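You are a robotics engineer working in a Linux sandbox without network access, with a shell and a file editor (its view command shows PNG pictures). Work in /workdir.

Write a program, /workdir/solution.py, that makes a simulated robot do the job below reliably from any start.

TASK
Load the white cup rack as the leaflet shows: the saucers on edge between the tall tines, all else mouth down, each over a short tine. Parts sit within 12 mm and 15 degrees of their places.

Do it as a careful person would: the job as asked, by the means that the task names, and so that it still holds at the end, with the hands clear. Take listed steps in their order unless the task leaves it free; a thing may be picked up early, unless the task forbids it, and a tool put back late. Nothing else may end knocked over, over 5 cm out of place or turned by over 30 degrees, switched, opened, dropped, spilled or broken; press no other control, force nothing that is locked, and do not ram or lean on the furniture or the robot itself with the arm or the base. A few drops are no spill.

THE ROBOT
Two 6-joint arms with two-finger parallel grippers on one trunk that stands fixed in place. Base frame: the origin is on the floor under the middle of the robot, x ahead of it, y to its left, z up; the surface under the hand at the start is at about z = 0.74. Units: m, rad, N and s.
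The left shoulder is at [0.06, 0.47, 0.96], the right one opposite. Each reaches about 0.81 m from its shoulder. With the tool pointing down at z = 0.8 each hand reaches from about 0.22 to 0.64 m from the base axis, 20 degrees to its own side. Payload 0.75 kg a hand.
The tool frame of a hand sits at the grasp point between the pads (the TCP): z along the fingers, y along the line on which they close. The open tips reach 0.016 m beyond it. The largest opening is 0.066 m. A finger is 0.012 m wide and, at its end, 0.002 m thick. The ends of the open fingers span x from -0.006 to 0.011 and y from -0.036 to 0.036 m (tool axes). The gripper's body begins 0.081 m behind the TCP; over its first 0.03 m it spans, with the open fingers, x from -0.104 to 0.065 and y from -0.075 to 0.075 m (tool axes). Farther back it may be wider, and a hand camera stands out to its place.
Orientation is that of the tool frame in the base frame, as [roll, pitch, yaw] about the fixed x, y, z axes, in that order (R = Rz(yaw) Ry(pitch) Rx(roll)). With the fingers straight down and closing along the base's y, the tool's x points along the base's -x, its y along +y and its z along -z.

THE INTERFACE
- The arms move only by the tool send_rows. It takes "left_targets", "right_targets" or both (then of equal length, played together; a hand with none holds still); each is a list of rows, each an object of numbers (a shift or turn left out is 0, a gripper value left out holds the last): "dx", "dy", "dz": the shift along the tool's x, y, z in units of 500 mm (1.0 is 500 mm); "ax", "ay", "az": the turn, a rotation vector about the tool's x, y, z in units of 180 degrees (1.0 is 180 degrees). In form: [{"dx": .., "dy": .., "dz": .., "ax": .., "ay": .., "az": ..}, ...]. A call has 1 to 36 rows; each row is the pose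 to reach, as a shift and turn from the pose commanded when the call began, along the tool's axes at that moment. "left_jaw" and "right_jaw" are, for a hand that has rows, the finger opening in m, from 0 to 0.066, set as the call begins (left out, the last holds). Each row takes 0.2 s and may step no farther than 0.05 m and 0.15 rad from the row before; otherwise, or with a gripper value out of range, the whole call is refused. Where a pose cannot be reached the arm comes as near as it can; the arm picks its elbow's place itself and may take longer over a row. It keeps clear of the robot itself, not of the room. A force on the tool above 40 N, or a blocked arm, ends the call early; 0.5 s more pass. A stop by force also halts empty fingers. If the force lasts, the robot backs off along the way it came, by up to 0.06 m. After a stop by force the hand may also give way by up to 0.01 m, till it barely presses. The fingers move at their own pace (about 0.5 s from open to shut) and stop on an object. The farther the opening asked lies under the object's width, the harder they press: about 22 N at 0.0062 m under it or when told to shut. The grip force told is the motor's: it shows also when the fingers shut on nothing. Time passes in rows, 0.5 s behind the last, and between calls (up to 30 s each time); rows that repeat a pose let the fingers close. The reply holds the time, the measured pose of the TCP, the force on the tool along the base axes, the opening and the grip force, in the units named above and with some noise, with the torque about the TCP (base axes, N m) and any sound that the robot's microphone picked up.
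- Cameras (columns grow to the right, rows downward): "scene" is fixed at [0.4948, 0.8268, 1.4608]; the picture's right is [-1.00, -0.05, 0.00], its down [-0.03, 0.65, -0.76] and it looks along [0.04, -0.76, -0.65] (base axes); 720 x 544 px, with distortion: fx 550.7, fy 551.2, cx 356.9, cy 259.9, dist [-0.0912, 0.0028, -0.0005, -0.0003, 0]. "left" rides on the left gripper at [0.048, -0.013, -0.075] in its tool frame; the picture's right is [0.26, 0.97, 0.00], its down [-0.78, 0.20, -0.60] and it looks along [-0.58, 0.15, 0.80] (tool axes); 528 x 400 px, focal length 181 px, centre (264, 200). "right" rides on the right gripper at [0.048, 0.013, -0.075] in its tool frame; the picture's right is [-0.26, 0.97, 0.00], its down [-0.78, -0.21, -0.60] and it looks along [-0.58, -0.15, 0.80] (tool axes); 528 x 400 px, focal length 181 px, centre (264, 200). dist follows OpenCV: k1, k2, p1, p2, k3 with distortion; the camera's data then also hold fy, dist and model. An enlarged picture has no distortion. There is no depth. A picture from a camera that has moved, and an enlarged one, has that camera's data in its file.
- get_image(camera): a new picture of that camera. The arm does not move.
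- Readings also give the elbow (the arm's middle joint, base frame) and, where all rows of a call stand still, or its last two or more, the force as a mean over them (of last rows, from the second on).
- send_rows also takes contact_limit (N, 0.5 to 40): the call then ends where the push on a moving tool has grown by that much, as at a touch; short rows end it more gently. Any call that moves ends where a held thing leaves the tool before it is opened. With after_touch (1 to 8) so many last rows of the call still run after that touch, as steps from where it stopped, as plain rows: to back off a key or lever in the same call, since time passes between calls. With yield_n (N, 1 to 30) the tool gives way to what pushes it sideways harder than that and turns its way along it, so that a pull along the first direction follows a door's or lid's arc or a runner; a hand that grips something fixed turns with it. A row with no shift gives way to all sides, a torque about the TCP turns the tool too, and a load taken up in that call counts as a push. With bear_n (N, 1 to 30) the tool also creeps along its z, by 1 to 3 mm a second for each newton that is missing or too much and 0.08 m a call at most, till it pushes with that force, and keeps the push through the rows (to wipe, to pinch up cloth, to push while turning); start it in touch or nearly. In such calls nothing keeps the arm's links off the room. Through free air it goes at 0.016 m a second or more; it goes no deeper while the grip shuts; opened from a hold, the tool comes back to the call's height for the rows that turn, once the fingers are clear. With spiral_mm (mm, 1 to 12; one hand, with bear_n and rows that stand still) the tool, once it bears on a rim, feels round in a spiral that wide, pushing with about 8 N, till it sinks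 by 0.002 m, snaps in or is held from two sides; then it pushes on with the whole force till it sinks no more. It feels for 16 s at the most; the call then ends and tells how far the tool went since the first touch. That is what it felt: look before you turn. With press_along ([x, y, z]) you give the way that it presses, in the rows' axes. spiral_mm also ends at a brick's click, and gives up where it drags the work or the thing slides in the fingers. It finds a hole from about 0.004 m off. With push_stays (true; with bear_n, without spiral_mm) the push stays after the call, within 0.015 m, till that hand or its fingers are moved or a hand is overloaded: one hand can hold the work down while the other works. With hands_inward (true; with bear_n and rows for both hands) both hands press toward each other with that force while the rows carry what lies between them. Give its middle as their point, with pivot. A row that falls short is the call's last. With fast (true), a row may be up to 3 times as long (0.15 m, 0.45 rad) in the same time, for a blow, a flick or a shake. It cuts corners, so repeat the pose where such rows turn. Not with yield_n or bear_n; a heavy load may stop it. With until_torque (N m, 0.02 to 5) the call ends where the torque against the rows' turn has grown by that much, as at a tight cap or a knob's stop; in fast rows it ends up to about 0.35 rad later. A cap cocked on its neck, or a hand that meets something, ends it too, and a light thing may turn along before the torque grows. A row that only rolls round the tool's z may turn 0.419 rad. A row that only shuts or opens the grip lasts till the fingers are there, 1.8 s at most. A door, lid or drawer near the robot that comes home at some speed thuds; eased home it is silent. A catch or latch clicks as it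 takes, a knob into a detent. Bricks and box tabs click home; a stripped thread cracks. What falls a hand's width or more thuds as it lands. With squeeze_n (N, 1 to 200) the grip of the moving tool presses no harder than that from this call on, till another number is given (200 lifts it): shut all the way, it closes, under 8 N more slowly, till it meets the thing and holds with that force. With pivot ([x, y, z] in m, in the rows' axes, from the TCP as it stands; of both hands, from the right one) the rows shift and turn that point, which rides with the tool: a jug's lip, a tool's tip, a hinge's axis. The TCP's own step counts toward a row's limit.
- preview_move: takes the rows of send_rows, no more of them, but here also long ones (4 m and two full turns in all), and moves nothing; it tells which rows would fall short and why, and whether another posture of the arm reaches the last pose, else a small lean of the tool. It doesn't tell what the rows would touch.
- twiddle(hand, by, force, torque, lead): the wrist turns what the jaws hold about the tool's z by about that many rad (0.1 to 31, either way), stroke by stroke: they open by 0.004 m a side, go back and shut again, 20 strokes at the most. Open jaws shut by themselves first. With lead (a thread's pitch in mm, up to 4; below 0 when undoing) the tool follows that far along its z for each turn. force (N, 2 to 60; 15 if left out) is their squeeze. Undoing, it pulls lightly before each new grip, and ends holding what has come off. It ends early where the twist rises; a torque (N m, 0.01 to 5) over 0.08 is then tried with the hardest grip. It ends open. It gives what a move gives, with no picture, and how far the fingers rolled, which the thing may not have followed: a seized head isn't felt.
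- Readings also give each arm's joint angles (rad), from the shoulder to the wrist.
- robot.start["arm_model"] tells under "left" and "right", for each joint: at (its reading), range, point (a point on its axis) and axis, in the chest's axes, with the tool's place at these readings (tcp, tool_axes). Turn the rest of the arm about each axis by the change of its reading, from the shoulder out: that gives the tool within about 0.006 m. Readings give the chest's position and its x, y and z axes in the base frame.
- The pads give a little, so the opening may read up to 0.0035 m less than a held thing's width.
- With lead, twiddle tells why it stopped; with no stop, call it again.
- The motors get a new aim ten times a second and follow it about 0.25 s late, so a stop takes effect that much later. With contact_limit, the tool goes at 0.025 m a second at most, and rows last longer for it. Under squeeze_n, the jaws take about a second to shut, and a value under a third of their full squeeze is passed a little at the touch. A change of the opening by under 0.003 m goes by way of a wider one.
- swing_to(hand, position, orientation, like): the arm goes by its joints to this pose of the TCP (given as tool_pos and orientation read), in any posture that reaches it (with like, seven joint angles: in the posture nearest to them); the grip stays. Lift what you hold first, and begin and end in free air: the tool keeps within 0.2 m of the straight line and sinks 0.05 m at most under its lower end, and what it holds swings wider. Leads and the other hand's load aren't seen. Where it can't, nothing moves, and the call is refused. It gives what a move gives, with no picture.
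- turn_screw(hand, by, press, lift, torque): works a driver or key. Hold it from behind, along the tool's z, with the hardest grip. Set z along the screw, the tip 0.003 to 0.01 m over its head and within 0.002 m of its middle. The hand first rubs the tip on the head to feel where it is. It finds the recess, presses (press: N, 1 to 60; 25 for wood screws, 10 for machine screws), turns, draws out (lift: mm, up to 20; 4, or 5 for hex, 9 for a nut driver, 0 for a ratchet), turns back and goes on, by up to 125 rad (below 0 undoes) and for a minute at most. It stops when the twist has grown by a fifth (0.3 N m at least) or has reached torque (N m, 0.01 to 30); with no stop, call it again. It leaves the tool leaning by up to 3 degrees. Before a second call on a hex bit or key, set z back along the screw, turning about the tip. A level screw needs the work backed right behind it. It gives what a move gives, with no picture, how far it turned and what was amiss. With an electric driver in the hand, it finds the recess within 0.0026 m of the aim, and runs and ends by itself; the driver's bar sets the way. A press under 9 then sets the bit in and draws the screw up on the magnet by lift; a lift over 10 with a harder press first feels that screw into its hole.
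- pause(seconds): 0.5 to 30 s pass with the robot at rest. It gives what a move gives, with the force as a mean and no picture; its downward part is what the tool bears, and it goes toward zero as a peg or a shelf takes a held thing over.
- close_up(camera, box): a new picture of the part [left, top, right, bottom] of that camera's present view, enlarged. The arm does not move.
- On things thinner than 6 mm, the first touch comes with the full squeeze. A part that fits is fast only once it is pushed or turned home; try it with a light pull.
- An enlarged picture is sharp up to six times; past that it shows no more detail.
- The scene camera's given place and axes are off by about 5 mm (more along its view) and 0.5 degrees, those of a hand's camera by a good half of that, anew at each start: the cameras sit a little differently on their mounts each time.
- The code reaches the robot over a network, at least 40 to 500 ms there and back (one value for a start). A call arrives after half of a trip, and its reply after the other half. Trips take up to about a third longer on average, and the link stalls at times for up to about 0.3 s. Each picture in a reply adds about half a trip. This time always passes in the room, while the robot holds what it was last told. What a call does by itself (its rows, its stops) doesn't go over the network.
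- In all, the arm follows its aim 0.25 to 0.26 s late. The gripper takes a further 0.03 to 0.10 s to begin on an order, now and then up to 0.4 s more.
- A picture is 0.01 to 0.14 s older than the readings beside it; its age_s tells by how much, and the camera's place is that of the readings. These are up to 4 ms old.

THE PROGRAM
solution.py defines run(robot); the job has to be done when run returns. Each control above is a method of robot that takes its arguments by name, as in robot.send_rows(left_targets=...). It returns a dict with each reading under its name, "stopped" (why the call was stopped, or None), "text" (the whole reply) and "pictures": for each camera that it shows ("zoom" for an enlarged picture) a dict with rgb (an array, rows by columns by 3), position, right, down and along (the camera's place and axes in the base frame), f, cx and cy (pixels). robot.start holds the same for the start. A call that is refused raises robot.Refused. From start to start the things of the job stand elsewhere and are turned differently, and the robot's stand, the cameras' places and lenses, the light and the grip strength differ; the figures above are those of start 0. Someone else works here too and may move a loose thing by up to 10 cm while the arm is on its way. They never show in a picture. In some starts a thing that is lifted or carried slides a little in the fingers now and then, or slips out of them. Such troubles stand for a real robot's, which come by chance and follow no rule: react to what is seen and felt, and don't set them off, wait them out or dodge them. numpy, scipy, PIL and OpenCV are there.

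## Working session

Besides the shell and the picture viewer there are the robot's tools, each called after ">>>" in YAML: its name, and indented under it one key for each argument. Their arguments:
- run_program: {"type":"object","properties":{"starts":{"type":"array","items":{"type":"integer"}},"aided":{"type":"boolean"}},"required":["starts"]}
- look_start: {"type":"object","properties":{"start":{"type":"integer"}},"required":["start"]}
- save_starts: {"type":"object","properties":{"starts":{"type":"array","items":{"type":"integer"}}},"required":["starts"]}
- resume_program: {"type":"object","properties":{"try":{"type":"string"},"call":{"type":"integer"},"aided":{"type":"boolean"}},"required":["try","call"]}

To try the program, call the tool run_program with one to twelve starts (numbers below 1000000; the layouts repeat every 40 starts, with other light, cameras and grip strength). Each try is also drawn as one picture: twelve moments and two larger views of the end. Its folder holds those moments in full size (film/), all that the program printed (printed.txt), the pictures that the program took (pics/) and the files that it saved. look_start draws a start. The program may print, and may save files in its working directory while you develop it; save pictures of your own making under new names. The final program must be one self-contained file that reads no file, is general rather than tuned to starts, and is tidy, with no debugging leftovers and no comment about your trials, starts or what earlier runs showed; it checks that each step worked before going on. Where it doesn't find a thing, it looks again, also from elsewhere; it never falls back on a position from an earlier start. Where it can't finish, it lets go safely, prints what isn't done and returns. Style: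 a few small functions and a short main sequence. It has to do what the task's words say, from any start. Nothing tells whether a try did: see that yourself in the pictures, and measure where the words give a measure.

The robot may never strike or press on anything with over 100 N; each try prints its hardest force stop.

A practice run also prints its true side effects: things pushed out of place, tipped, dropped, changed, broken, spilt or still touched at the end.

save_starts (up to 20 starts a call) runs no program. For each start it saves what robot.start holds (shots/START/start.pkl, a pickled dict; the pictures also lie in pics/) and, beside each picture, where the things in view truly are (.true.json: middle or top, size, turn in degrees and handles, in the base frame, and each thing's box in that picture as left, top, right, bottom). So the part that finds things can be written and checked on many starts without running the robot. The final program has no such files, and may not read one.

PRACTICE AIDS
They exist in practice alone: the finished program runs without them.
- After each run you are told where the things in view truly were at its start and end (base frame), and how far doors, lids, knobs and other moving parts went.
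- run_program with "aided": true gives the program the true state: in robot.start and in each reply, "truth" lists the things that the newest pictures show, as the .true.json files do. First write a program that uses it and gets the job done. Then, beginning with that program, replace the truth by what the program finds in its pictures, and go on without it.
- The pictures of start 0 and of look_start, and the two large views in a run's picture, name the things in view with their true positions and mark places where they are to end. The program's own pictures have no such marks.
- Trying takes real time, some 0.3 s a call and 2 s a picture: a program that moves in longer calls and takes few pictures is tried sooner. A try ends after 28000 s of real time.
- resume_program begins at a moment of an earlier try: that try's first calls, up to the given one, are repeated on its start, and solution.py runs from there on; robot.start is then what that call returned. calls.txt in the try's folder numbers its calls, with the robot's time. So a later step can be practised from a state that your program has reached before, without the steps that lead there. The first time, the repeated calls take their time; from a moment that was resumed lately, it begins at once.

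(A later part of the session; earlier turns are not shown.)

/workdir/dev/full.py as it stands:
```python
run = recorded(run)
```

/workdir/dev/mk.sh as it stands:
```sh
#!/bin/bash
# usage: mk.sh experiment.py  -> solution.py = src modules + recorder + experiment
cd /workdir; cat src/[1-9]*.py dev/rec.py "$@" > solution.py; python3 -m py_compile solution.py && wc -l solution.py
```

```bash
cd /workdir && cat src/58_fit.py src/60_cell.py src/70_plan.py
```

```text
# ---------------------------------------------------------------- finding things by their outlines

def fitness(views, kind, poses, reach=0.003, unseen=0):
    """How well the pictures show a thing at each of these poses, from -1 to 1: the contrast across its outlines.

    The more of them is hidden, the nearer this comes to `unseen`."""
    votes = np.tanh(np.hstack([kind.votes(view, np.reshape(poses, (-1, 4, 4)), reach) for view in views]))
    doubt = 0.2 * len(views) * samples(reach)
    return (np.nansum(votes, 1) + doubt * unseen) / (np.isfinite(votes).sum(1) + doubt)


def apart(poses, other):
    """How far poses of a round thing are from another one; a centimetre or 15 degrees count as 1."""
    return length(poses[..., :3, 3] - other[:3, 3]) / 0.01 + angle(poses[..., :3, 2], other[:3, 2]) / 0.26


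def refine(views, kind, guess, shift, spin, axes=np.eye(3), stay=0):
    """The pose near a guess that suits the pictures best, sought so far along and about the given axes.

    A cloud of trial poses moves and shrinks toward its best members. Each step `apart` has to gain `stay`."""
    def poses(steps):
        return pose(turn(steps[:, 3:] * spin @ axes.T) @ guess[:3, :3], guess[:3, 3] + steps[:, :3] * shift @ axes.T)

    random, middle, spread = np.random.default_rng(0), np.zeros((1, 6)), 0.4 * np.eye(6)
    for reach in np.geomspace(np.clip(0.6 * np.max(shift), 0.003, 0.012), 0.0007, 10).clip(0.0015):
        steps = random.multivariate_normal(np.zeros(6), spread, 80)
        trials = poses(middle + steps)
        best = steps[np.argsort(stay * apart(trials, guess) - fitness(views, kind, trials, reach))[:12]]
        middle, spread = middle + best.mean(0), 0.3 * spread + 0.7 * best.T @ best / len(best)
    return poses(middle)[0]


def peaks(poses, scores, count, gap):
    """The best of some poses, no two of them nearer to each other than a gap."""
    for _ in range(count):
        best = poses[scores.argmax()]
        scores = np.where(apart(poses, best) < gap, -9, scores)
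        yield best


def in_hand(views, kind, tool, grip):
    """The pose of a thing in a tool's fingers; it may have slid and swung since it sat as `grip` tells."""
    slides, swings = grid(*[np.linspace(-0.016, 0.016, 9)] * 2) @ [X, Z], spun(Y, np.linspace(-0.6, 0.6, 11))
    guess, rough = tool @ kind.seated(grip), tool @ kind.seated(pairs(moved(PAD + slides), swings @ moved(-PAD) @ grip))
    starts = [guess, *peaks(rough, fitness(views, kind, rough, FINE) - 0.02 * apart(rough, guess), 3, 1)]
    ends = np.array([refine(views, kind, start, [0.004, 0.002, 0.004], [0.03, 0.08, 0.03], tool[:3, :3], 0.02)
                     for start in starts] + [refine(views, kind, guess, 0.008, 0.12)])
    return ends[np.argmax(fitness(views, kind, ends, 0.002) - 0.02 * apart(ends, guess))]


def at_rest(views, kind, spot):
    """The thing that stands or lies at a spot, in the way that suits the pictures best."""
    near, found = moved(spot + grid(*[np.linspace(-1, 1, 5) * kind.step] * 2, [0])), []
    for guesses, spin, likely in kind.rests:
        rough = pairs(near, kind.set_down(guesses))
        scores = fitness(views, kind, rough, 0.006)
        if scores.max() > 0.25 or not found:
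            where = refine(views, kind, rough[scores.argmax()], [0.007, 0.007, 0.004], spin)
            found.append((fitness(views, kind, where)[0] + likely, where))
    where = refine(views, kind, max(found, key=lambda each: each[0])[1], 0.004, 0.15, stay=0.05)
    return Thing(kind, where, fitness(views, kind, where)[0])


def detect(views, kind, spots):
    """Things of a kind that rest at or between these spots of a surface."""
    rough = pairs(moved(spots), kind.set_down(np.array([each[0] for each, _, _ in kind.rests[:4]])))
    scores = np.hstack([fitness(views, kind, part, 0.009) for part in np.array_split(rough, len(rough) // 3000 + 1)])
    things = []
    while scores.max() > 0.3 and len(things) < 9:
        spot = spots[scores.argmax() * len(spots) // len(rough)]
        things.append(at_rest(views, kind, spot))
        for middle in (spot, things[-1].middle):
            scores[length(rough[:, :2, 3] - middle[:2]) < 0.033] = -1
    return [thing for thing in things if thing.seen > kind.seen]


def find_leaflet(views, rack):
    spots = grid(np.arange(0.18, 0.45, 0.02), np.arange(-0.3, 0.3, 0.02), [-0.008])
    rough = rack @ pairs(moved(spots), spun(Z, np.linspace(-0.6, 0.6, 9)))
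    views = [view for view in views if view.holds(view.project(apply(rack, [0.33, 0, 0.1])))]
    return refine(views, Leaflet, rough[fitness(views, Leaflet, rough, 0.02).argmax()], [0.02, 0.02, 0], 0.1 * Z)

# ---------------------------------------------------------------- the room, and moving and looking in it

ROOMY = 0.035  # more room than this is of no use
WALL = -0.63  # the wall on the right, in the rack's frame
BENCH = np.array([0.21, 0.795])  # the front and the top of the robot's own stand
RAISE = np.array([0, -0.14, 0, 0, 0, 0])  # lifts the hand at the shoulder
PEGS = np.vstack([segment([x, y, -0.06], [x, y, 0.021], 0.004) for x in (-0.0235, 0.0235) for y in (-0.012, 0.012)]
                 + [box([x - 0.007, -0.035, -0.06], [x + 0.007, 0.035, -0.047], 0.006) for x in (-0.042, 0.042)])


class Cell:
    """What is known about the arms, the rack and the things."""

    def __init__(self, arms):
        self.arms, self.things, self.fallen = arms, [], []
        self.rack, views = calibrate(arms)
        self.level = self.rack[2, 3] - 0.003  # between the mat and the bare table
        self.leaflet = find_leaflet(views, self.rack)
        self.fixed = np.vstack([apply(self.rack, RACK), apply(self.leaflet, Leaflet.surface)])

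    def other(self, arm):
        return self.arms[arm is self.arms[0]]

    def nearer(self, point):
        return min(self.arms, key=lambda arm: length(point - arm.shoulder))

    def loose(self, kind):
        return [thing for thing in self.things if thing.kind is kind and not thing.loaded]

    def room(self, *without):
        """A function that tells how far sets of points keep from everything but these arms and things."""
        things = [apply(thing.pose, thing.kind.surface) for thing in self.things if thing not in without]
        things += [thing.middle + PEGS for thing in self.loose(SAUCER)]
        arms = [arm.points(arm.joints, arm.width, arm.load) for arm in self.arms if arm not in without]
        tree = cKDTree(np.vstack([self.fixed] + things + arms), balanced_tree=False)
        level = min([self.level] + [thing.underside - 0.003 for thing in self.things if thing in without])
        return lambda points: np.min([tree.query(points, distance_upper_bound=ROOMY)[0].clip(0, ROOMY),
                                      points[..., 2] - level, points[..., 1] - self.rack[1, 3] - WALL,
                                      (points[..., ::2] - BENCH).max(-1)], (0, -1))

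    def travel(self, arm, tool, jaw=None):
        """Move to a pose by the joints, on the way that keeps clearest of everything."""
        room, start, goal, ways = self.room(arm), arm.joints, arm.solve(tool), []
        tucked = [np.r_[q[0], -0.1, 1.3, q[3:]] for q in (start, goal)]
        for via in [[start + a * RAISE, goal + b * RAISE] for a, b in sorted(product(range(3), range(3)), key=sum)] + [
                [start + RAISE, *tucked, goal + RAISE], [start + RAISE, arm.solve(resting(arm)), goal + RAISE]]:
            path = joint_path(start, *via, goal)
            free = room(arm.points(np.vstack([start, path]), max(arm.width, jaw or 0), arm.load)[:, ::3])
            if free.min() > min(free[0], free[-1], 0.012) - 0.003:
                ways.append((shortfall(free[1:-1], ROOMY).sum() + 0.01 * len(path), path))
                if free[2:-2].min(initial=1) > ROOMY - 0.005:
                    break
        if not ways:
            raise Trouble(f"the {arm.side} arm has no free way")
        arm.swing(*min(ways, key=lambda way: way[0])[1], jaw=jaw)

    def rest(self, arm):
        if length(arm.miss(resting(arm))) > 0.02 or arm.astray:
            self.travel(arm, resting(arm), None if arm.load else OPEN)
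        if arm.astray:
            arm.confirm_aim()

    def look(self, arm, point, radius):
        """An enlarged picture of what lies round a point; what the other hand may cover is marked."""
        view, other = arm.look(point + radius * np.vstack([np.eye(3), -np.eye(3)])), self.other(arm)
        view.hide([apply(other.pose, part) for part in gripper(other.width)])
        return view

    def gaze(self, arm, point, distance, cost):
        """Bring a camera to where it sees a point; `cost` judges the directions from the point to the camera."""
        tools = gazes(arm, point, distance * np.array([1, 1.2, 1.5]), (3, 15, 30, 45, 60, 75, 88))
        postures, eyes = arm.solve(tools), apply(tools, arm.mount[:3, 3]) - point
        costs = cost(unit(eyes)) + 2 * length(eyes) / distance + 0.2 * np.abs(postures - arm.joints).sum(1)
        room = self.room(arm)
        for best in np.argsort(costs)[:300]:
            if room(arm.points(postures[best], OPEN)[::3]) > 0.03:
                return self.travel(arm, tools[best], OPEN)
        raise Trouble(f"the {arm.side} camera finds no place to look from")

    def look_twice(self, spot, radius):
        """Two pictures of a spot, one from above and one from a little aside."""
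        arm = self.nearer(spot)
        self.rest(self.other(arm))
        self.gaze(arm, spot, 0.15 + radius, lambda way: 3 * np.abs(angle(way, Z) - 0.35))
        first = self.look(arm, spot, radius)
        before = first.pose[:3, 3] - spot
        self.gaze(arm, spot, 0.15 + radius, lambda way: 4 * np.abs(angle(way, before) - 0.6) + 2 * angle(way, Z))
        return [first, self.look(arm, spot, radius)]

    def scan(self, spots, radius, kinds):
        """Look at spots and bring the list of loose things round them up to date; gives the pictures."""
        views = [view for spot in spots for view in self.look_twice(spot, radius)]
        for kind in kinds:
            area = grid(*(np.arange(each.min() - radius, each.max() + radius, kind.step) for each in spots.T[:2]), [0])
            area = area[length(area[:, None, :2] - spots[:, :2]).min(1) < radius]
            area[:, 2] = self.level + 0.011 * (np.abs(apply(inverse(self.rack), area)[:, :2]) < RACK[:, :2].max(0)).all(1)
            for thing in self.loose(kind):
                if fitness(views, kind, thing.pose, 0.006, unseen=1) < 0.3:
                    self.things.remove(thing)
            for thing in detect(views, kind, area):
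                self.note(thing)
            extra = sum(thing.kind is kind for thing in self.things) - len(kind.places)
            for thing in sorted(self.loose(kind), key=lambda thing: thing.seen)[:max(extra, 0)]:
                self.things.remove(thing)
        return views

    def note(self, thing):
        """Add a thing that was seen, unless it is a picture on the leaflet or a worse sight of a known one."""
        ahead, aside, _ = apply(inverse(self.leaflet), thing.middle)
        same = [other for other in self.things if length(other.middle - thing.middle) < 0.032]
        if (ahead < 0 or abs(aside) > 0.21) and all(thing.seen > min(other.seen, thing.kind.seen + 0.08)
                                                    and not other.loaded for other in same):
            self.things = [other for other in self.things if other not in same] + [thing]
            thing.loaded = any(sits_at(thing, place) for place in self.rack @ thing.kind.places)

    def take_away(self, thing):
        """A thing has been lifted; the stand's pegs stay where a saucer was."""
        self.things.remove(thing)
        if thing.kind is SAUCER and apply(inverse(self.rack), thing.middle)[1] > RACK[:, 1].max():
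            self.fixed = np.vstack([self.fixed, thing.middle + PEGS])

    def filled(self, place):
        return any(thing.loaded and sits_at(thing, place) for thing in self.things)


def sits_at(thing, place):
    return length(thing.middle - place[:3, 3]) < 0.01 and angle(thing.pose[:3, 2], place[:3, 2]) < 0.22

# ---------------------------------------------------------------- choosing grips

ABOVE = 0.08  # from how high a hand comes down to a thing
CLEAR = 0.025  # how far it then goes along its fingers
AWAY = 0.075  # from how far a hand comes to the other's load
HANDOVER = 2  # what it costs to change hands
SPINS = spun(Z, circle(24))
LEEWAY = pose(turn(grid((-0.09, 0, 0.09), (-0.09, 0, 0.09), np.linspace(-0.3, 0.3, 5))))  # the fingers take that up
ATTITUDES = pairs(pairs(spun(Z, circle(12)), spun(Y, np.radians([90, 110, 135, 160]))), spun(Z, circle(12)))


def stances(arm, room, poses, grips, costs, opening, slack=0.3):
    """The ways to come down to a thing at one of these poses with one of these grips, up to `slack` above the cheapest.

    Gives their costs, their tool poses and their grips' indices, the best first."""
    tools = pairs(pairs(poses, SPINS), grips)
    ease, postures = arm.ease(tools, backed(tools, CLEAR), shifted(backed(tools, CLEAR), ABOVE * Z)), arm.solve(tools)
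    costs = (np.resize(costs, len(tools)) + 2 * shortfall(ease, 0.2) + angle(tools[:, :3, 2], -Z) ** 2
             + 8 * shortfall(1 - np.abs(tools[:, 2, 1]), 0.8) + 0.1 * np.abs(postures[:, 5]))
    order, found = np.argsort(np.where(ease > 0.02, costs, np.inf))[:((ease > 0.02) & (costs < 99)).sum()], []
    for batch in (order[first:first + 30] for first in range(0, min(len(order), 600), 30)):
        if found and costs[batch[0]] > min(found)[0] + slack:
            break
        points = arm.points(postures[batch], opening)
        free = np.min([room(points), room(points[:, ::2] + 0.02 * Z),
                       room(points[:, 1::2] - CLEAR * tools[batch, None, :3, 2])], 0)
        found += [(costs[i] + 12 * shortfall(each, 0.013), i) for i, each in zip(batch, free) if each > 0.003]
    return [(cost, tools[i], i % len(grips)) for cost, i in sorted(found)]


def put_stances(cell, arm, place):
    return stances(arm, cell.room(*cell.arms), place, inverse(arm.load.grip)[None], [0], arm.load.kind.release)


def passing(kind, held, grips):
    """What it costs to pass a thing from a grip to each of these: the less room between the hands, the more."""
    hand = np.vstack(gripper(kind.opening) + gripper(kind.release - 0.012)[:2])
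    tree = cKDTree(apply(held, hand), balanced_tree=False)
    free = tree.query(apply(grips, hand[::2]), distance_upper_bound=0.015)[0].min(1).clip(0, 0.015)
    return np.where(free > 0.004, HANDOVER + 6 * shortfall(free, 0.015), np.inf)


@cache
def passings(kind):
    """The least cost of passing a thing from each of its grips to each other one."""
    grips = kind.grips[::2]
    costs = [passing(kind, held, pairs(SPINS[:13:2], grips)).reshape(-1, len(grips)).min(0) for held in grips]
    return np.kron(costs, np.ones((2, 2)))


def route(cell, kind, place):
    """For each arm and grip, the least cost of bringing a thing held so to a place, from hand to hand if need be."""
    costs, room = {arm: np.full(len(kind.grips), np.inf) for arm in cell.arms}, cell.room(*cell.arms)
    for arm in cell.arms:
        for cost, _, index in stances(arm, room, place, kind.grips, kind.grip_costs, kind.release, 1.5)[::-1]:
            costs[arm][index] = cost
    for arm in 3 * cell.arms:
        costs[arm] = np.minimum(costs[arm], kind.grip_costs + (passings(kind) + costs[cell.other(arm)]).min(1))
    return costs


def next_grips(cell, holder, place, onward):
    """The grips with which the other hand should take a thing, and their costs; none if the holder should put it."""
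    kind, grips = holder.load.kind, pairs(SPINS[::2], holder.load.kind.grips)
    costs = passing(kind, inverse(holder.load.grip), grips) + np.tile(onward[cell.other(holder)], len(SPINS) // 2)
    direct = put_stances(cell, holder, place)
    if direct and direct[0][0] < costs.min():
        return []
    if costs.min() == np.inf:
        raise Trouble(f"there is no way to bring the {kind.name} to its place")
    return [(costs[i], grips[i]) for i in np.argsort(costs)[:60] if costs[i] < costs.min() + 2]


def meeting_poses(cell):
    """Tool poses low over the rack, in which a hand may offer a thing."""
    spots = apply(cell.rack, grid((-0.08, -0.02, 0.04), (-0.12, -0.06, 0, 0.06, 0.12), (0.15, 0.19, 0.24)))
    return pairs(moved(spots), ATTITUDES)


def meeting(cell, holder, tools, options, spare):
    """The best of these poses of the holder and of these grips of the taker, or None.

    The hands keep `spare` metres from everything else, and their joints keep off their limits accordingly."""
    thing, taker = holder.load, cell.other(holder)
    ease = holder.ease(tools, backed(tools, AWAY))
    tools, ease = tools[ease > 4 * spare], ease[ease > 4 * spare]
    if not len(tools) or not options:
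        return None
    costs = (2 * shortfall(ease, 0.35) + 0.2 * np.abs(holder.solve(tools) - holder.joints).sum(1)
             + 8 * length(tools[:, :3, 3] - apply(cell.rack, [-0.03, 0, 0.05])))
    takes = pairs(tools @ thing.grip, [grip for _, grip in options])
    ease = taker.ease(takes, backed(takes, AWAY))
    costs = (np.add.outer(costs, [cost for cost, _ in options]).ravel() + 2 * shortfall(ease, 0.35)
             + 0.1 * np.abs(taker.solve(takes)[:, 3:] - [0, 1, 0]).sum(1) + 99 * (ease < 4 * spare))
    room = cell.room(*cell.arms)
    for best in np.argsort(costs)[:min(1500, (costs < 99).sum())]:
        tool, take = tools[best // len(options)], takes[best]
        if all(room(arm.points(arm.solve(np.array([each, backed(each, AWAY)])), OPEN, arm.load)[:, ::3]).min() > spare
               for arm, each in ((holder, tool), (taker, take))):
            return tool, options[best % len(options)][1]
    return None
```

```bash
cd /workdir && cat src/80_moves.py src/90_main.py dev/rec.py
```

```text
# ---------------------------------------------------------------- picking, handing over and putting

def approach(arm, *tools, within=0.002):
    arm.line(*tools)
    if not arm.settle(tools[-1], within):
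        raise Trouble(f"something is in the {arm.side} hand's way")


def short_of(thing, grip):
    """The tool's pose on its way to a grip when the fingertips are a centimetre short of the thing."""
    return backed(thing.pose @ grip, 0.026 - apply(inverse(grip), thing.kind.hull)[:, 2].min())


def over(thing, grip):
    """The tool's pose on its way down to a grip when the fingertips are a centimetre above the thing."""
    near, top = backed(thing.pose @ grip, CLEAR), apply(thing.pose, thing.kind.hull)[:, 2].max()
    return shifted(near, max(0, top + 0.01 - apply(near, 0.016 * Z)[2]) * Z)


def holds(arm, kind):
    return kind.narrowest < arm.width < kind.release


def close_on(arm, thing):
    """Shut the fingers on a thing and make sure by their opening that they have it as planned."""
    arm.jaw(0, 6)
    grip = thing.kind.seated(inverse(arm.pose) @ thing.pose)
    if not thing.kind.well_held(arm.width, grip):
        raise Trouble(f"the {arm.side} hand did not get a good hold of the {thing.kind.name}")
    arm.load, thing.grip = thing, grip


def check_grip(cell, holder):
    """See how a thing sits in the fingers, with the hand's own camera and, from the side, with the other one."""
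    thing, (_, closing, fingers) = holder.load, holder.pose[:3, :3].T
    middle = apply(holder.pose, thing.grip[:3, 3])
    cell.gaze(cell.other(holder), middle, 0.22, lambda way: 5 * (0.7 - np.abs(way @ closing)).clip(0)
              + 4 * (angle(way, fingers) - 2).clip(0) + 3 * np.abs(angle(way, Z) - 1.2))
    if not holds(holder, thing.kind):
        raise Trouble(f"the {thing.kind.name} has left the {holder.side} hand")
    views = [cell.look(arm, middle, thing.kind.radius + 0.035) for arm in cell.arms]
    thing.pose = in_hand(views, thing.kind, holder.pose, thing.grip)
    thing.grip = inverse(holder.pose) @ thing.pose
    return views


def pick_stances(cell, thing, onward):
    """The ways to pick a thing up: with the fingers square to it or, where that is cramped, a little askew."""
    kind, arm = thing.kind, cell.nearer(thing.middle)
    room, askew = cell.room(*cell.arms, thing), shifted(LEEWAY @ pose(thing.pose[:3, :3]), thing.middle)
    ways = stances(arm, room, thing.pose, kind.grips, onward[arm], kind.opening)
    if not ways or ways[0][0] > onward[arm][ways[0][2]] + 3:
        ways += stances(arm, room, askew, kind.grips, onward[arm] + 1, kind.opening)
    return sorted(ways, key=lambda way: way[0])


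def pick(cell, thing, onward):
    """Look closely at a thing and lift it."""
    kind = thing.kind
    views = cell.scan(thing.middle[None], 0.11, [kind, *NEIGHBOURS.get(kind, [])])
    thing = min(cell.loose(kind), key=lambda each: length(each.middle - thing.middle) - 0.1 * each.seen, default=None)
    if thing is None or fitness(views, kind, thing.pose) < kind.seen:
        raise Trouble(f"the {kind.name} is not where it was")
    ways, arm = pick_stances(cell, thing, onward), cell.nearer(thing.middle)
    if not ways:
        thing.seen -= 0.2
        raise Trouble(f"the {kind.name} cannot be reached")
    grip = inverse(thing.pose) @ ways[0][1]
    cell.rest(cell.other(arm))
    cell.travel(arm, shifted(over(thing, grip), 0.03 * Z), kind.opening)
    for _ in range(3):
        approach(arm, over(thing, grip), within=0.004)
        view, before = cell.look(arm, thing.middle, kind.radius + 0.035), thing.middle
        thing.pose = refine(views + [view] if kind is SAUCER else [view], kind, thing.pose,
                            [0.006, 0.006, 0.003 * (kind is SAUCER)], 0.1 * Z, stay=0.03)
        if fitness([view], kind, thing.pose, unseen=0.5) < 0.27:
            raise Trouble(f"the {kind.name} has been moved")
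        if length(thing.middle - before) < 0.003:
            break
    approach(arm, backed(thing.pose @ grip, CLEAR), thing.pose @ grip)
    close_on(arm, thing)
    cell.take_away(thing)
    arm.line(shifted(arm.pose, (ABOVE + 0.015 * (kind is SAUCER)) * Z))


def hand_over(cell, holder, place, onward):
    """Offer a thing to the other hand, which takes it unless it has slid so that it has to be offered anew."""
    thing, taker, options = holder.load, cell.other(holder), next_grips(cell, holder, place, onward)
    offer = (meeting(cell, holder, meeting_poses(cell), options[:12], 0.025)
             or meeting(cell, holder, meeting_poses(cell), options[::3], 0.018))
    if not offer:
        raise Trouble("the hands cannot meet")
    cell.rest(taker)
    cell.travel(holder, offer[0])
    check_grip(cell, holder)
    offer = meeting(cell, holder, holder.pose[None], next_grips(cell, holder, place, onward), 0.012)
    if offer:
        grip, way_out = offer[1], backed(short_of(thing, inverse(thing.grip)), 0.02)
        cell.travel(taker, backed(short_of(thing, grip), 0.025), thing.kind.opening)
        approach(taker, short_of(thing, grip), within=0.003)
        approach(taker, thing.pose @ grip)
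        close_on(taker, thing)
        holder.load = None
        holder.jaw(thing.kind.opening)
        holder.line(way_out)
        cell.rest(holder)


def let_go(cell, arm):
    """Open the fingers a little and take them out of the way."""
    thing, tool = arm.load, arm.pose
    arm.load, thing.pose = None, tool @ thing.grip
    cell.things.append(thing)
    arm.jaw(min(arm.width + 0.013, OPEN))
    arm.line(backed(tool, CLEAR), shifted(backed(tool, CLEAR), 0.055 * Z))


def verify(views, thing, place):
    """Note where the pictures show a thing that should be at a place, and whether it is."""
    ends = np.array([refine(views, thing.kind, place, *size, stay=0.05) for size in ((0.004, 0.06), (0.016, 0.25))])
    seen = fitness(views, thing.kind, ends, unseen=0.3)
    thing.pose, thing.seen = ends[np.argmax(seen - 0.05 * apart(ends, place))], seen.max()
    thing.loaded = sits_at(thing, place) and thing.seen > 0.17


def put(cell, arm, place):
    """Lower the thing in a hand to a place and let go, unless it has slid so that it has to change hands again."""
    thing, kind = arm.load, arm.load.kind
    cell.rest(cell.other(arm))
    cell.travel(arm, shifted(put_stances(cell, arm, place)[0][1], np.add(kind.way_in[0], 0.01 * Z)))
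    check_grip(cell, arm)
    tools = [tool for _, tool, _ in put_stances(cell, arm, place)]
    turns = [length(turn_of(tool[:3, :3] @ arm.pose[:3, :3].T)) for tool in tools]
    if min(turns, default=1) < 0.3:
        for shift in kind.way_in:
            approach(arm, shifted(tools[np.argmin(turns)], shift), within=[0.0015, 0.0015, 0.003])
        let_go(cell, arm)
        verify([cell.look(each, thing.middle, kind.radius + 0.04) for each in cell.arms], thing, place)
        if not thing.loaded:
            verify(cell.look_twice(place[:3, 3], 0.09), thing, place)
        if not thing.loaded:
            raise Trouble(f"the {kind.name} is not at its place")


def set_aside(cell, arm):
    """Set the thing in a hand down on a free bit of the mat."""
    thing, kind = arm.load, arm.load.kind
    spots = apply(cell.rack, grid((-0.12, -0.04, 0.04, 0.12), arm.sign * np.array([0.27, 0.33, 0.39]), [0.002]))
    poses, room = pairs(moved(spots), kind.set_down(np.array([each[0] for each, _, _ in kind.rests]))), cell.room(arm)
    poses = poses[room(apply(shifted(poses, 0.02 * Z), kind.surface)) > 0.012]
    ways = put_stances(cell, arm, poses) if len(poses) else []
    if not ways:
        raise Trouble(f"there is no room to set the {kind.name} down")
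    cell.travel(arm, shifted(ways[0][1], ABOVE * Z))
    approach(arm, ways[0][1])
    let_go(cell, arm)

# ---------------------------------------------------------------- the job

USUAL = {SAUCER: [(0.09, 0.33)], CUP: [(-0.07, 0.33)],  # where to look first, in the rack's frame
         GLASS: [(-0.06, -0.4), (0.16, -0.42), (0.2, -0.2)], EGG_CUP: [(-0.08, -0.33)]}
EVERYWHERE = grid((-0.07, 0.15), (0.45, 0.22, 0, -0.22, -0.45))


def survey(cell, kind):
    """Look for loose things of a kind: where they usually are and where one fell, else all over the table."""
    def scan(spots):
        cell.scan(apply(cell.rack, np.c_[spots, [0.03] * len(spots)]), 0.18, [kind, *NEIGHBOURS.get(kind, [])])

    scan(USUAL[kind])
    if cell.fallen:
        scan(cell.fallen)
    for spot in EVERYWHERE:
        if not cell.loose(kind):
            scan([spot])
    if not cell.loose(kind):
        raise Trouble(f"no {kind.name} is to be seen")


def recover(cell):
    """After a trouble: forget loads that are gone, and bring the hands back into free air."""
    for arm in cell.arms:
        arm.jaw(0 if arm.load else min(arm.width + 0.012, OPEN))
        if arm.load and not holds(arm, arm.load.kind):
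            arm.load, cell.fallen = None, [apply(inverse(cell.rack), arm.pose[:3, 3])[:2]]
    for arm in sorted(cell.arms, key=lambda arm: arm.load is not None):
        room = cell.room(arm)
        ways = [between(arm.pose, out, 0.02, 1) for out in (shifted(arm.pose, 0.07 * Z), backed(arm.pose, 0.07))]
        ways = [way for way in ways if arm.ease(*way) > -0.1]
        if ways and room(arm.points(arm.joints, arm.width, arm.load)) < 0.02:
            arm.line(max(ways, key=lambda way: room(arm.points(arm.solve(way), arm.width, arm.load)).sum())[-1])
        if not arm.load:
            cell.rest(arm)
        elif arm.astray:
            arm.confirm_aim()


def easiest(cell, kind, onward):
    """The loose thing that is seen best and costs least to bring to its place."""
    def cost(thing):
        ways = pick_stances(cell, thing, onward)
        return (ways[0][0] if ways else 99) + 30 * shortfall(thing.seen, kind.seen + 0.2)
    return min(cell.loose(kind), key=cost)


def advance(cell, kind, place):
    """Take the next step toward having a thing of a kind at a place."""
    holder, onward = next((arm for arm in cell.arms if arm.load), None), route(cell, kind, place)
    if not holder:
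        pick(cell, easiest(cell, kind, onward), onward)
    elif holder.load.kind is not kind:
        set_aside(cell, holder)
    elif next_grips(cell, holder, place, onward):
        hand_over(cell, holder, place, onward)
    else:
        put(cell, holder, place)


def load(cell, kind, place):
    """Bring a thing of a kind to a place in the rack, in several attempts if need be."""
    for attempt in range(7):
        try:
            if attempt:
                recover(cell)
            if not any(arm.load for arm in cell.arms) and (attempt or not cell.loose(kind)):
                survey(cell, kind)
            for _ in range(8):
                if cell.filled(place):
                    return
                advance(cell, kind, place)
        except Trouble as trouble:
            print(trouble)


def inspect(cell):
    """Look whether all that was put into the rack is still at its place."""
    for kind in KINDS:
        places = cell.rack @ kind.places
        views = cell.look_twice(places[:, :3, 3].mean(0), 0.12)
        for thing, place in product(cell.things, places):
            if thing.loaded and sits_at(thing, place):
                verify(views, thing, place)


def missing(cell):
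    return [(kind, place) for kind in KINDS for place in cell.rack @ kind.places if not cell.filled(place)]


def clear_hands(cell):
    recover(cell)
    for arm in cell.arms:
        if arm.load:
            set_aside(cell, arm)
        cell.rest(arm)


def run(robot):
    try:
        cell = Cell(both_arms(robot))
    except Trouble as trouble:
        return print(f"not done: the rack is not loaded, as {trouble}")
    for _ in range(2):
        for kind, place in missing(cell):
            load(cell, kind, place)
        try:
            clear_hands(cell)
            inspect(cell)
            clear_hands(cell)
        except Trouble as trouble:
            print(trouble)
        if not missing(cell):
            break
    for kind, _ in missing(cell):
        print(f"not done: a place for one {kind.name} is not filled")

# ---- development recorder
import builtins, io, pickle, time, traceback, resource
T0 = time.time()
np.set_printoptions(precision=4, suppress=True, linewidth=200)
OUT = io.StringIO(); LOG = []; KEEP = dict(snap={}, fits=[]); R = [None]
def print(*a): builtins.print('%4d' % (R[0].n if R[0] else 0), *a, file=OUT)
def diff(A, B): return np.r_[(B[:3, 3] - A[:3, 3]) * 1000, np.degrees(turn_of(B[:3, :3] @ A[:3, :3].T))].round(1)
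class Rec:
    def __init__(s, robot): s.r, s.start, s.Refused, s.n, s.truth, s.t = robot, robot.start, robot.Refused, 0, robot.start.get('truth'), 0; R[0] = s
    def __getattr__(s, name):
        def call(**kw):
            out = getattr(s.r, name)(**kw); s.n += 1
            s.truth = out.get('truth'); s.t = out.get('t', s.t)
            snd = [l for l in out['text'].split('\n') if any(w in l.lower() for w in ('sound', 'thud', 'heard', 'left the', 'slip'))]
            if snd: print('   TEXT', str(snd)[:200])
            LOG.append((name, {k: v for k, v in kw.items() if 'targets' not in k}, {k: v for k, v in out.items() if k != 'pictures'})); return out
        return call
def recorded(main):
    def run(robot):
        try: main(Rec(robot))
        except Exception: print(traceback.format_exc())
        print('end t %.0f cpu %.0f rss %.0f wall %.0f' % (R[0].t, time.process_time(), resource.getrusage(0).ru_maxrss / 1024, time.time() - T0))
        open('out.txt', 'w').write(OUT.getvalue())
        pickle.dump(dict(log=LOG, start=robot.start, keep=KEEP), open('log.pkl', 'wb'))
    return run
def mm(v): return (np.asarray(v) * 1000).round(1)
def deg(a): return int(round(np.degrees(a)))
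def truth_near(kind, point):
    c = [t for t in R[0].truth or [] if t['name'].endswith(kind.name)]
    if not c or 'fix' not in KEEP: return None
    t = min(c, key=lambda t: length(apply(KEEP['fix'], t['centre']) - point))
    return dict(t, at=apply(KEEP['fix'], t['centre']))
def vs_truth(kind, P, tool=None):
    t = truth_near(kind, P[:3, 3])
    if t is None: return 'no truth'
    d = t['at'] - P[:3, 3]
    return 'true-est %s%s tilt true %d est %d yaw %d' % (mm(d if tool is None else d @ tool[:3, :3]), '' if tool is None else '(tool)', t['tilt'], deg(angle(P[:3, 2], Z)), t['yaw'])
def grip_text(thing):
    g = inverse(thing.grip); p = apply(g, PAD)
    if thing.kind is SAUCER: return 'r%.0f z%.1f slant %d lean %d' % (1000 * length(p[:2]), 1000 * p[2], deg(angle(g[:3, 2] * [1, 1, 0], -p * [1, 1, 0])), deg(np.arcsin(g[2, 2])))
    return 'phi %d h %.0f off %.1f' % (deg(angle(g[:3, 2], -Z)), 1000 * p[2], 1000 * length(p[:2]))
def wrap(owner, name, before=None, after=None):
    f = owner[name] if isinstance(owner, dict) else getattr(owner, name)
    def g(*a, **k):
        memo = None
        try: memo = before(*a, **k) if before else None
        except Exception: print('RECBUG', traceback.format_exc()[-300:])
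        r = f(*a, **k)
        try: after and after(r, memo, *a)
        except Exception: print('RECBUG', traceback.format_exc()[-300:])
        return r
    owner.__setitem__(name, g) if isinstance(owner, dict) else setattr(owner, name, g)
G = globals()
def snapshot(cell):
    KEEP['snap'][R[0].n] = dict(arms=[{k: np.copy(getattr(a, k)) for k in ('offset', 'mount', 'told_mount', 'aim', 'way', 'trim', 'wish', 'astray')} for a in cell.arms],
        cell={k: v for k, v in vars(cell).items() if k not in ('arms', 'things')}, fix=KEEP.get('fix'),
        things=[dict(vars(t), kind=KINDS.index(t.kind)) for t in cell.things], loads=[a.load and dict(vars(a.load), kind=KINDS.index(a.load.kind)) for a in cell.arms])
def restore(robot, run, n):
    D = pickle.load(open('/workdir/runs/%s/log.pkl' % run, 'rb')); now = robot.start; S = D['keep']['snap'][n]
    robot.start = D['start']; cell = Cell.__new__(Cell); cell.arms = both_arms(robot); robot.n = n
    def thing(d): t = Thing.__new__(Thing); vars(t).update(d, kind=KINDS[d['kind']]); return t
    for a, d, l in zip(cell.arms, S['arms'], S['loads']): vars(a).update(d); a.read(now); a.load = l and thing(l)
    vars(cell).update(S['cell']); cell.things = [thing(d) for d in S['things']]; KEEP['fix'] = S['fix']; CELL[0] = cell; KEEP.update(rack=cell.rack, cal=D['keep']['cal'])
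    return cell
def after_cell(r, m, cell, arms):
    sau = [t['centre'] for t in R[0].start.get('truth') or [] if 'saucer' in t['name']]
    KEEP.update(rack=cell.rack, cal={a.side: (a.offset, a.mount, a.told_mount) for a in arms})
    if sau:
        KEEP['fix'] = cell.rack @ inverse(pose(np.eye(3), [sau[0][0] - .090, max(t[1] for t in sau) - .399, MAT]))
    print('rack', mm(cell.rack[:3, 3]), 'leaflet', mm(apply(inverse(cell.rack), cell.leaflet[:3, 3])), 't %.0f' % R[0].t); snapshot(cell)
wrap(Cell, '__init__', after=after_cell)
wrap(View, '__init__', after=lambda r, m, v, p: setattr(v, 'n', R[0].n))
def keep_fit(tag, views, kind, *poses):
    KEEP['fits'].append((R[0].n, tag, KINDS.index(kind) if kind in KINDS else -1, [(v.n, v.pose, v.focal, v.centre, np.packbits(v.hidden)) for v in views], poses))
def after_scan(r, m, cell, spots, radius, kinds):
    print('scan', *['%s %s %.2f t%d;' % (t.kind.name[-5:], mm(apply(inverse(cell.rack), t.middle)).round(), t.seen, deg(angle(t.pose[:3, 2], Z))) for t in cell.loose(kinds[0])])
    keep_fit('scan', r, kinds[0], *[t.pose for t in cell.loose(kinds[0])])
wrap(Cell, 'scan', after=after_scan)
def before_load(cell, kind, place): snapshot(cell); print('==== load', kind.name, mm(apply(inverse(cell.rack), place[:3, 3])), 't %.0f' % R[0].t)
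wrap(G, 'load', before_load)
wrap(G, 'close_on', lambda arm, thing: print('  before closing', arm.side, vs_truth(thing.kind, thing.pose, arm.pose)),
     lambda r, m, arm, thing: print('  closed', arm.side, 'w %.1f' % (1000 * arm.width), grip_text(thing), 'tool tilt', deg(angle(arm.pose[:3, 2], -Z)), vs_truth(thing.kind, arm.pose @ thing.grip, arm.pose)))
def after_check(views, guess, cell, arm):
    t = arm.load; d = diff(inverse(arm.pose) @ guess, t.grip)
    print('  check', arm.side, 'w %.1f' % (1000 * arm.width), 'moved', d, grip_text(t), 'fit %.2f' % fitness(views, t.kind, t.pose)[0], vs_truth(t.kind, t.pose, arm.pose))
    keep_fit('check', views, t.kind, guess, t.pose)
wrap(G, 'check_grip', lambda cell, arm: arm.pose @ arm.load.grip, after_check)
wrap(G, 'hand_over', lambda cell, *a: (snapshot(cell), print(' handover')))
wrap(G, 'put', lambda cell, *a: (snapshot(cell), print(' put')))
def after_refine(r, m, views, kind, guesses, *a):
    if sys._getframe(2).f_code.co_name == 'pick':
        print('  refined', diff(guesses, r), 'fit %.2f' % fitness(views, kind, r)[0], vs_truth(kind, r)); keep_fit(sys._getframe(2).f_code.co_name, views, kind, guesses, r)
import sys
def after_verify(r, m, views, t, place):
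    print('  verified' if t.loaded else '  NOT THERE', t.kind.name[-5:], diff(place, t.pose), 'fit %.2f' % t.seen, vs_truth(t.kind, t.pose)); keep_fit('verify', views, t.kind, place, t.pose)
wrap(G, 'verify', after=after_verify)
wrap(G, 'inspect', lambda cell: (snapshot(cell), print('==== inspect t %.0f' % R[0].t)))
wrap(G, 'let_go', lambda cell, arm: print('  letting go', vs_truth(arm.load.kind, arm.pose @ arm.load.grip)))
wrap(G, 'refine', after=after_refine)
def after_settle(r, first, arm, tool, *a):
    KEEP.setdefault('settle', []).append((R[0].n - first[0], first[1], diff(tool, arm.pose), arm.joints, arm.way))
    if length(diff(tool, arm.pose)[:3]) > 4.5: print('    approach missed', first[1][:3], diff(tool, arm.pose), 'force', arm.reply[arm.side + '_force'], 'q2 %.2f' % arm.joints[2])
wrap(Arm, 'settle', lambda arm, tool, *a: (R[0].n, diff(tool, arm.pose)), after_settle)
KNOWN = []; CELL = [None]
def watch(out):
    cell = CELL[0]
    for t in out.get('truth') or []:
        p = np.array(t['centre'])
        if any(n == t['name'] and length(p - q) < 0.004 for n, q in KNOWN): continue
        if cell and any(a.load and length(a.pose[:3, 3] - p) < 0.08 or length(np.array(out.get(a.side + '_tool_pos', [9, 9, 9])) - p) < 0.08 and a.load for a in cell.arms): continue
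        KNOWN.append((t['name'], p))
        if cell and 'fix' in KEEP:
            q = apply(KEEP['fix'], p)
            if min(length(apply(cell.rack, np.array(k.places)[:, :3, 3]) - q).min() for k in KINDS) > 0.008:
                print('   MOVED', t['name'], mm(apply(inverse(cell.rack), q)).round(), 'tilt', t['tilt'], 'tools at', [int(1000 * length(a.pose[:3, 3] - q)) for a in cell.arms])
wrap(Arm, 'read', after=lambda r, m, arm, reply: watch(reply))
wrap(G, 'survey', lambda cell, *a: CELL.__setitem__(0, cell))
```

```bash
cd /workdir && dev/mk.sh dev/full.py && cp -r src bak/src_020
```

```text
1520 solution.py
```

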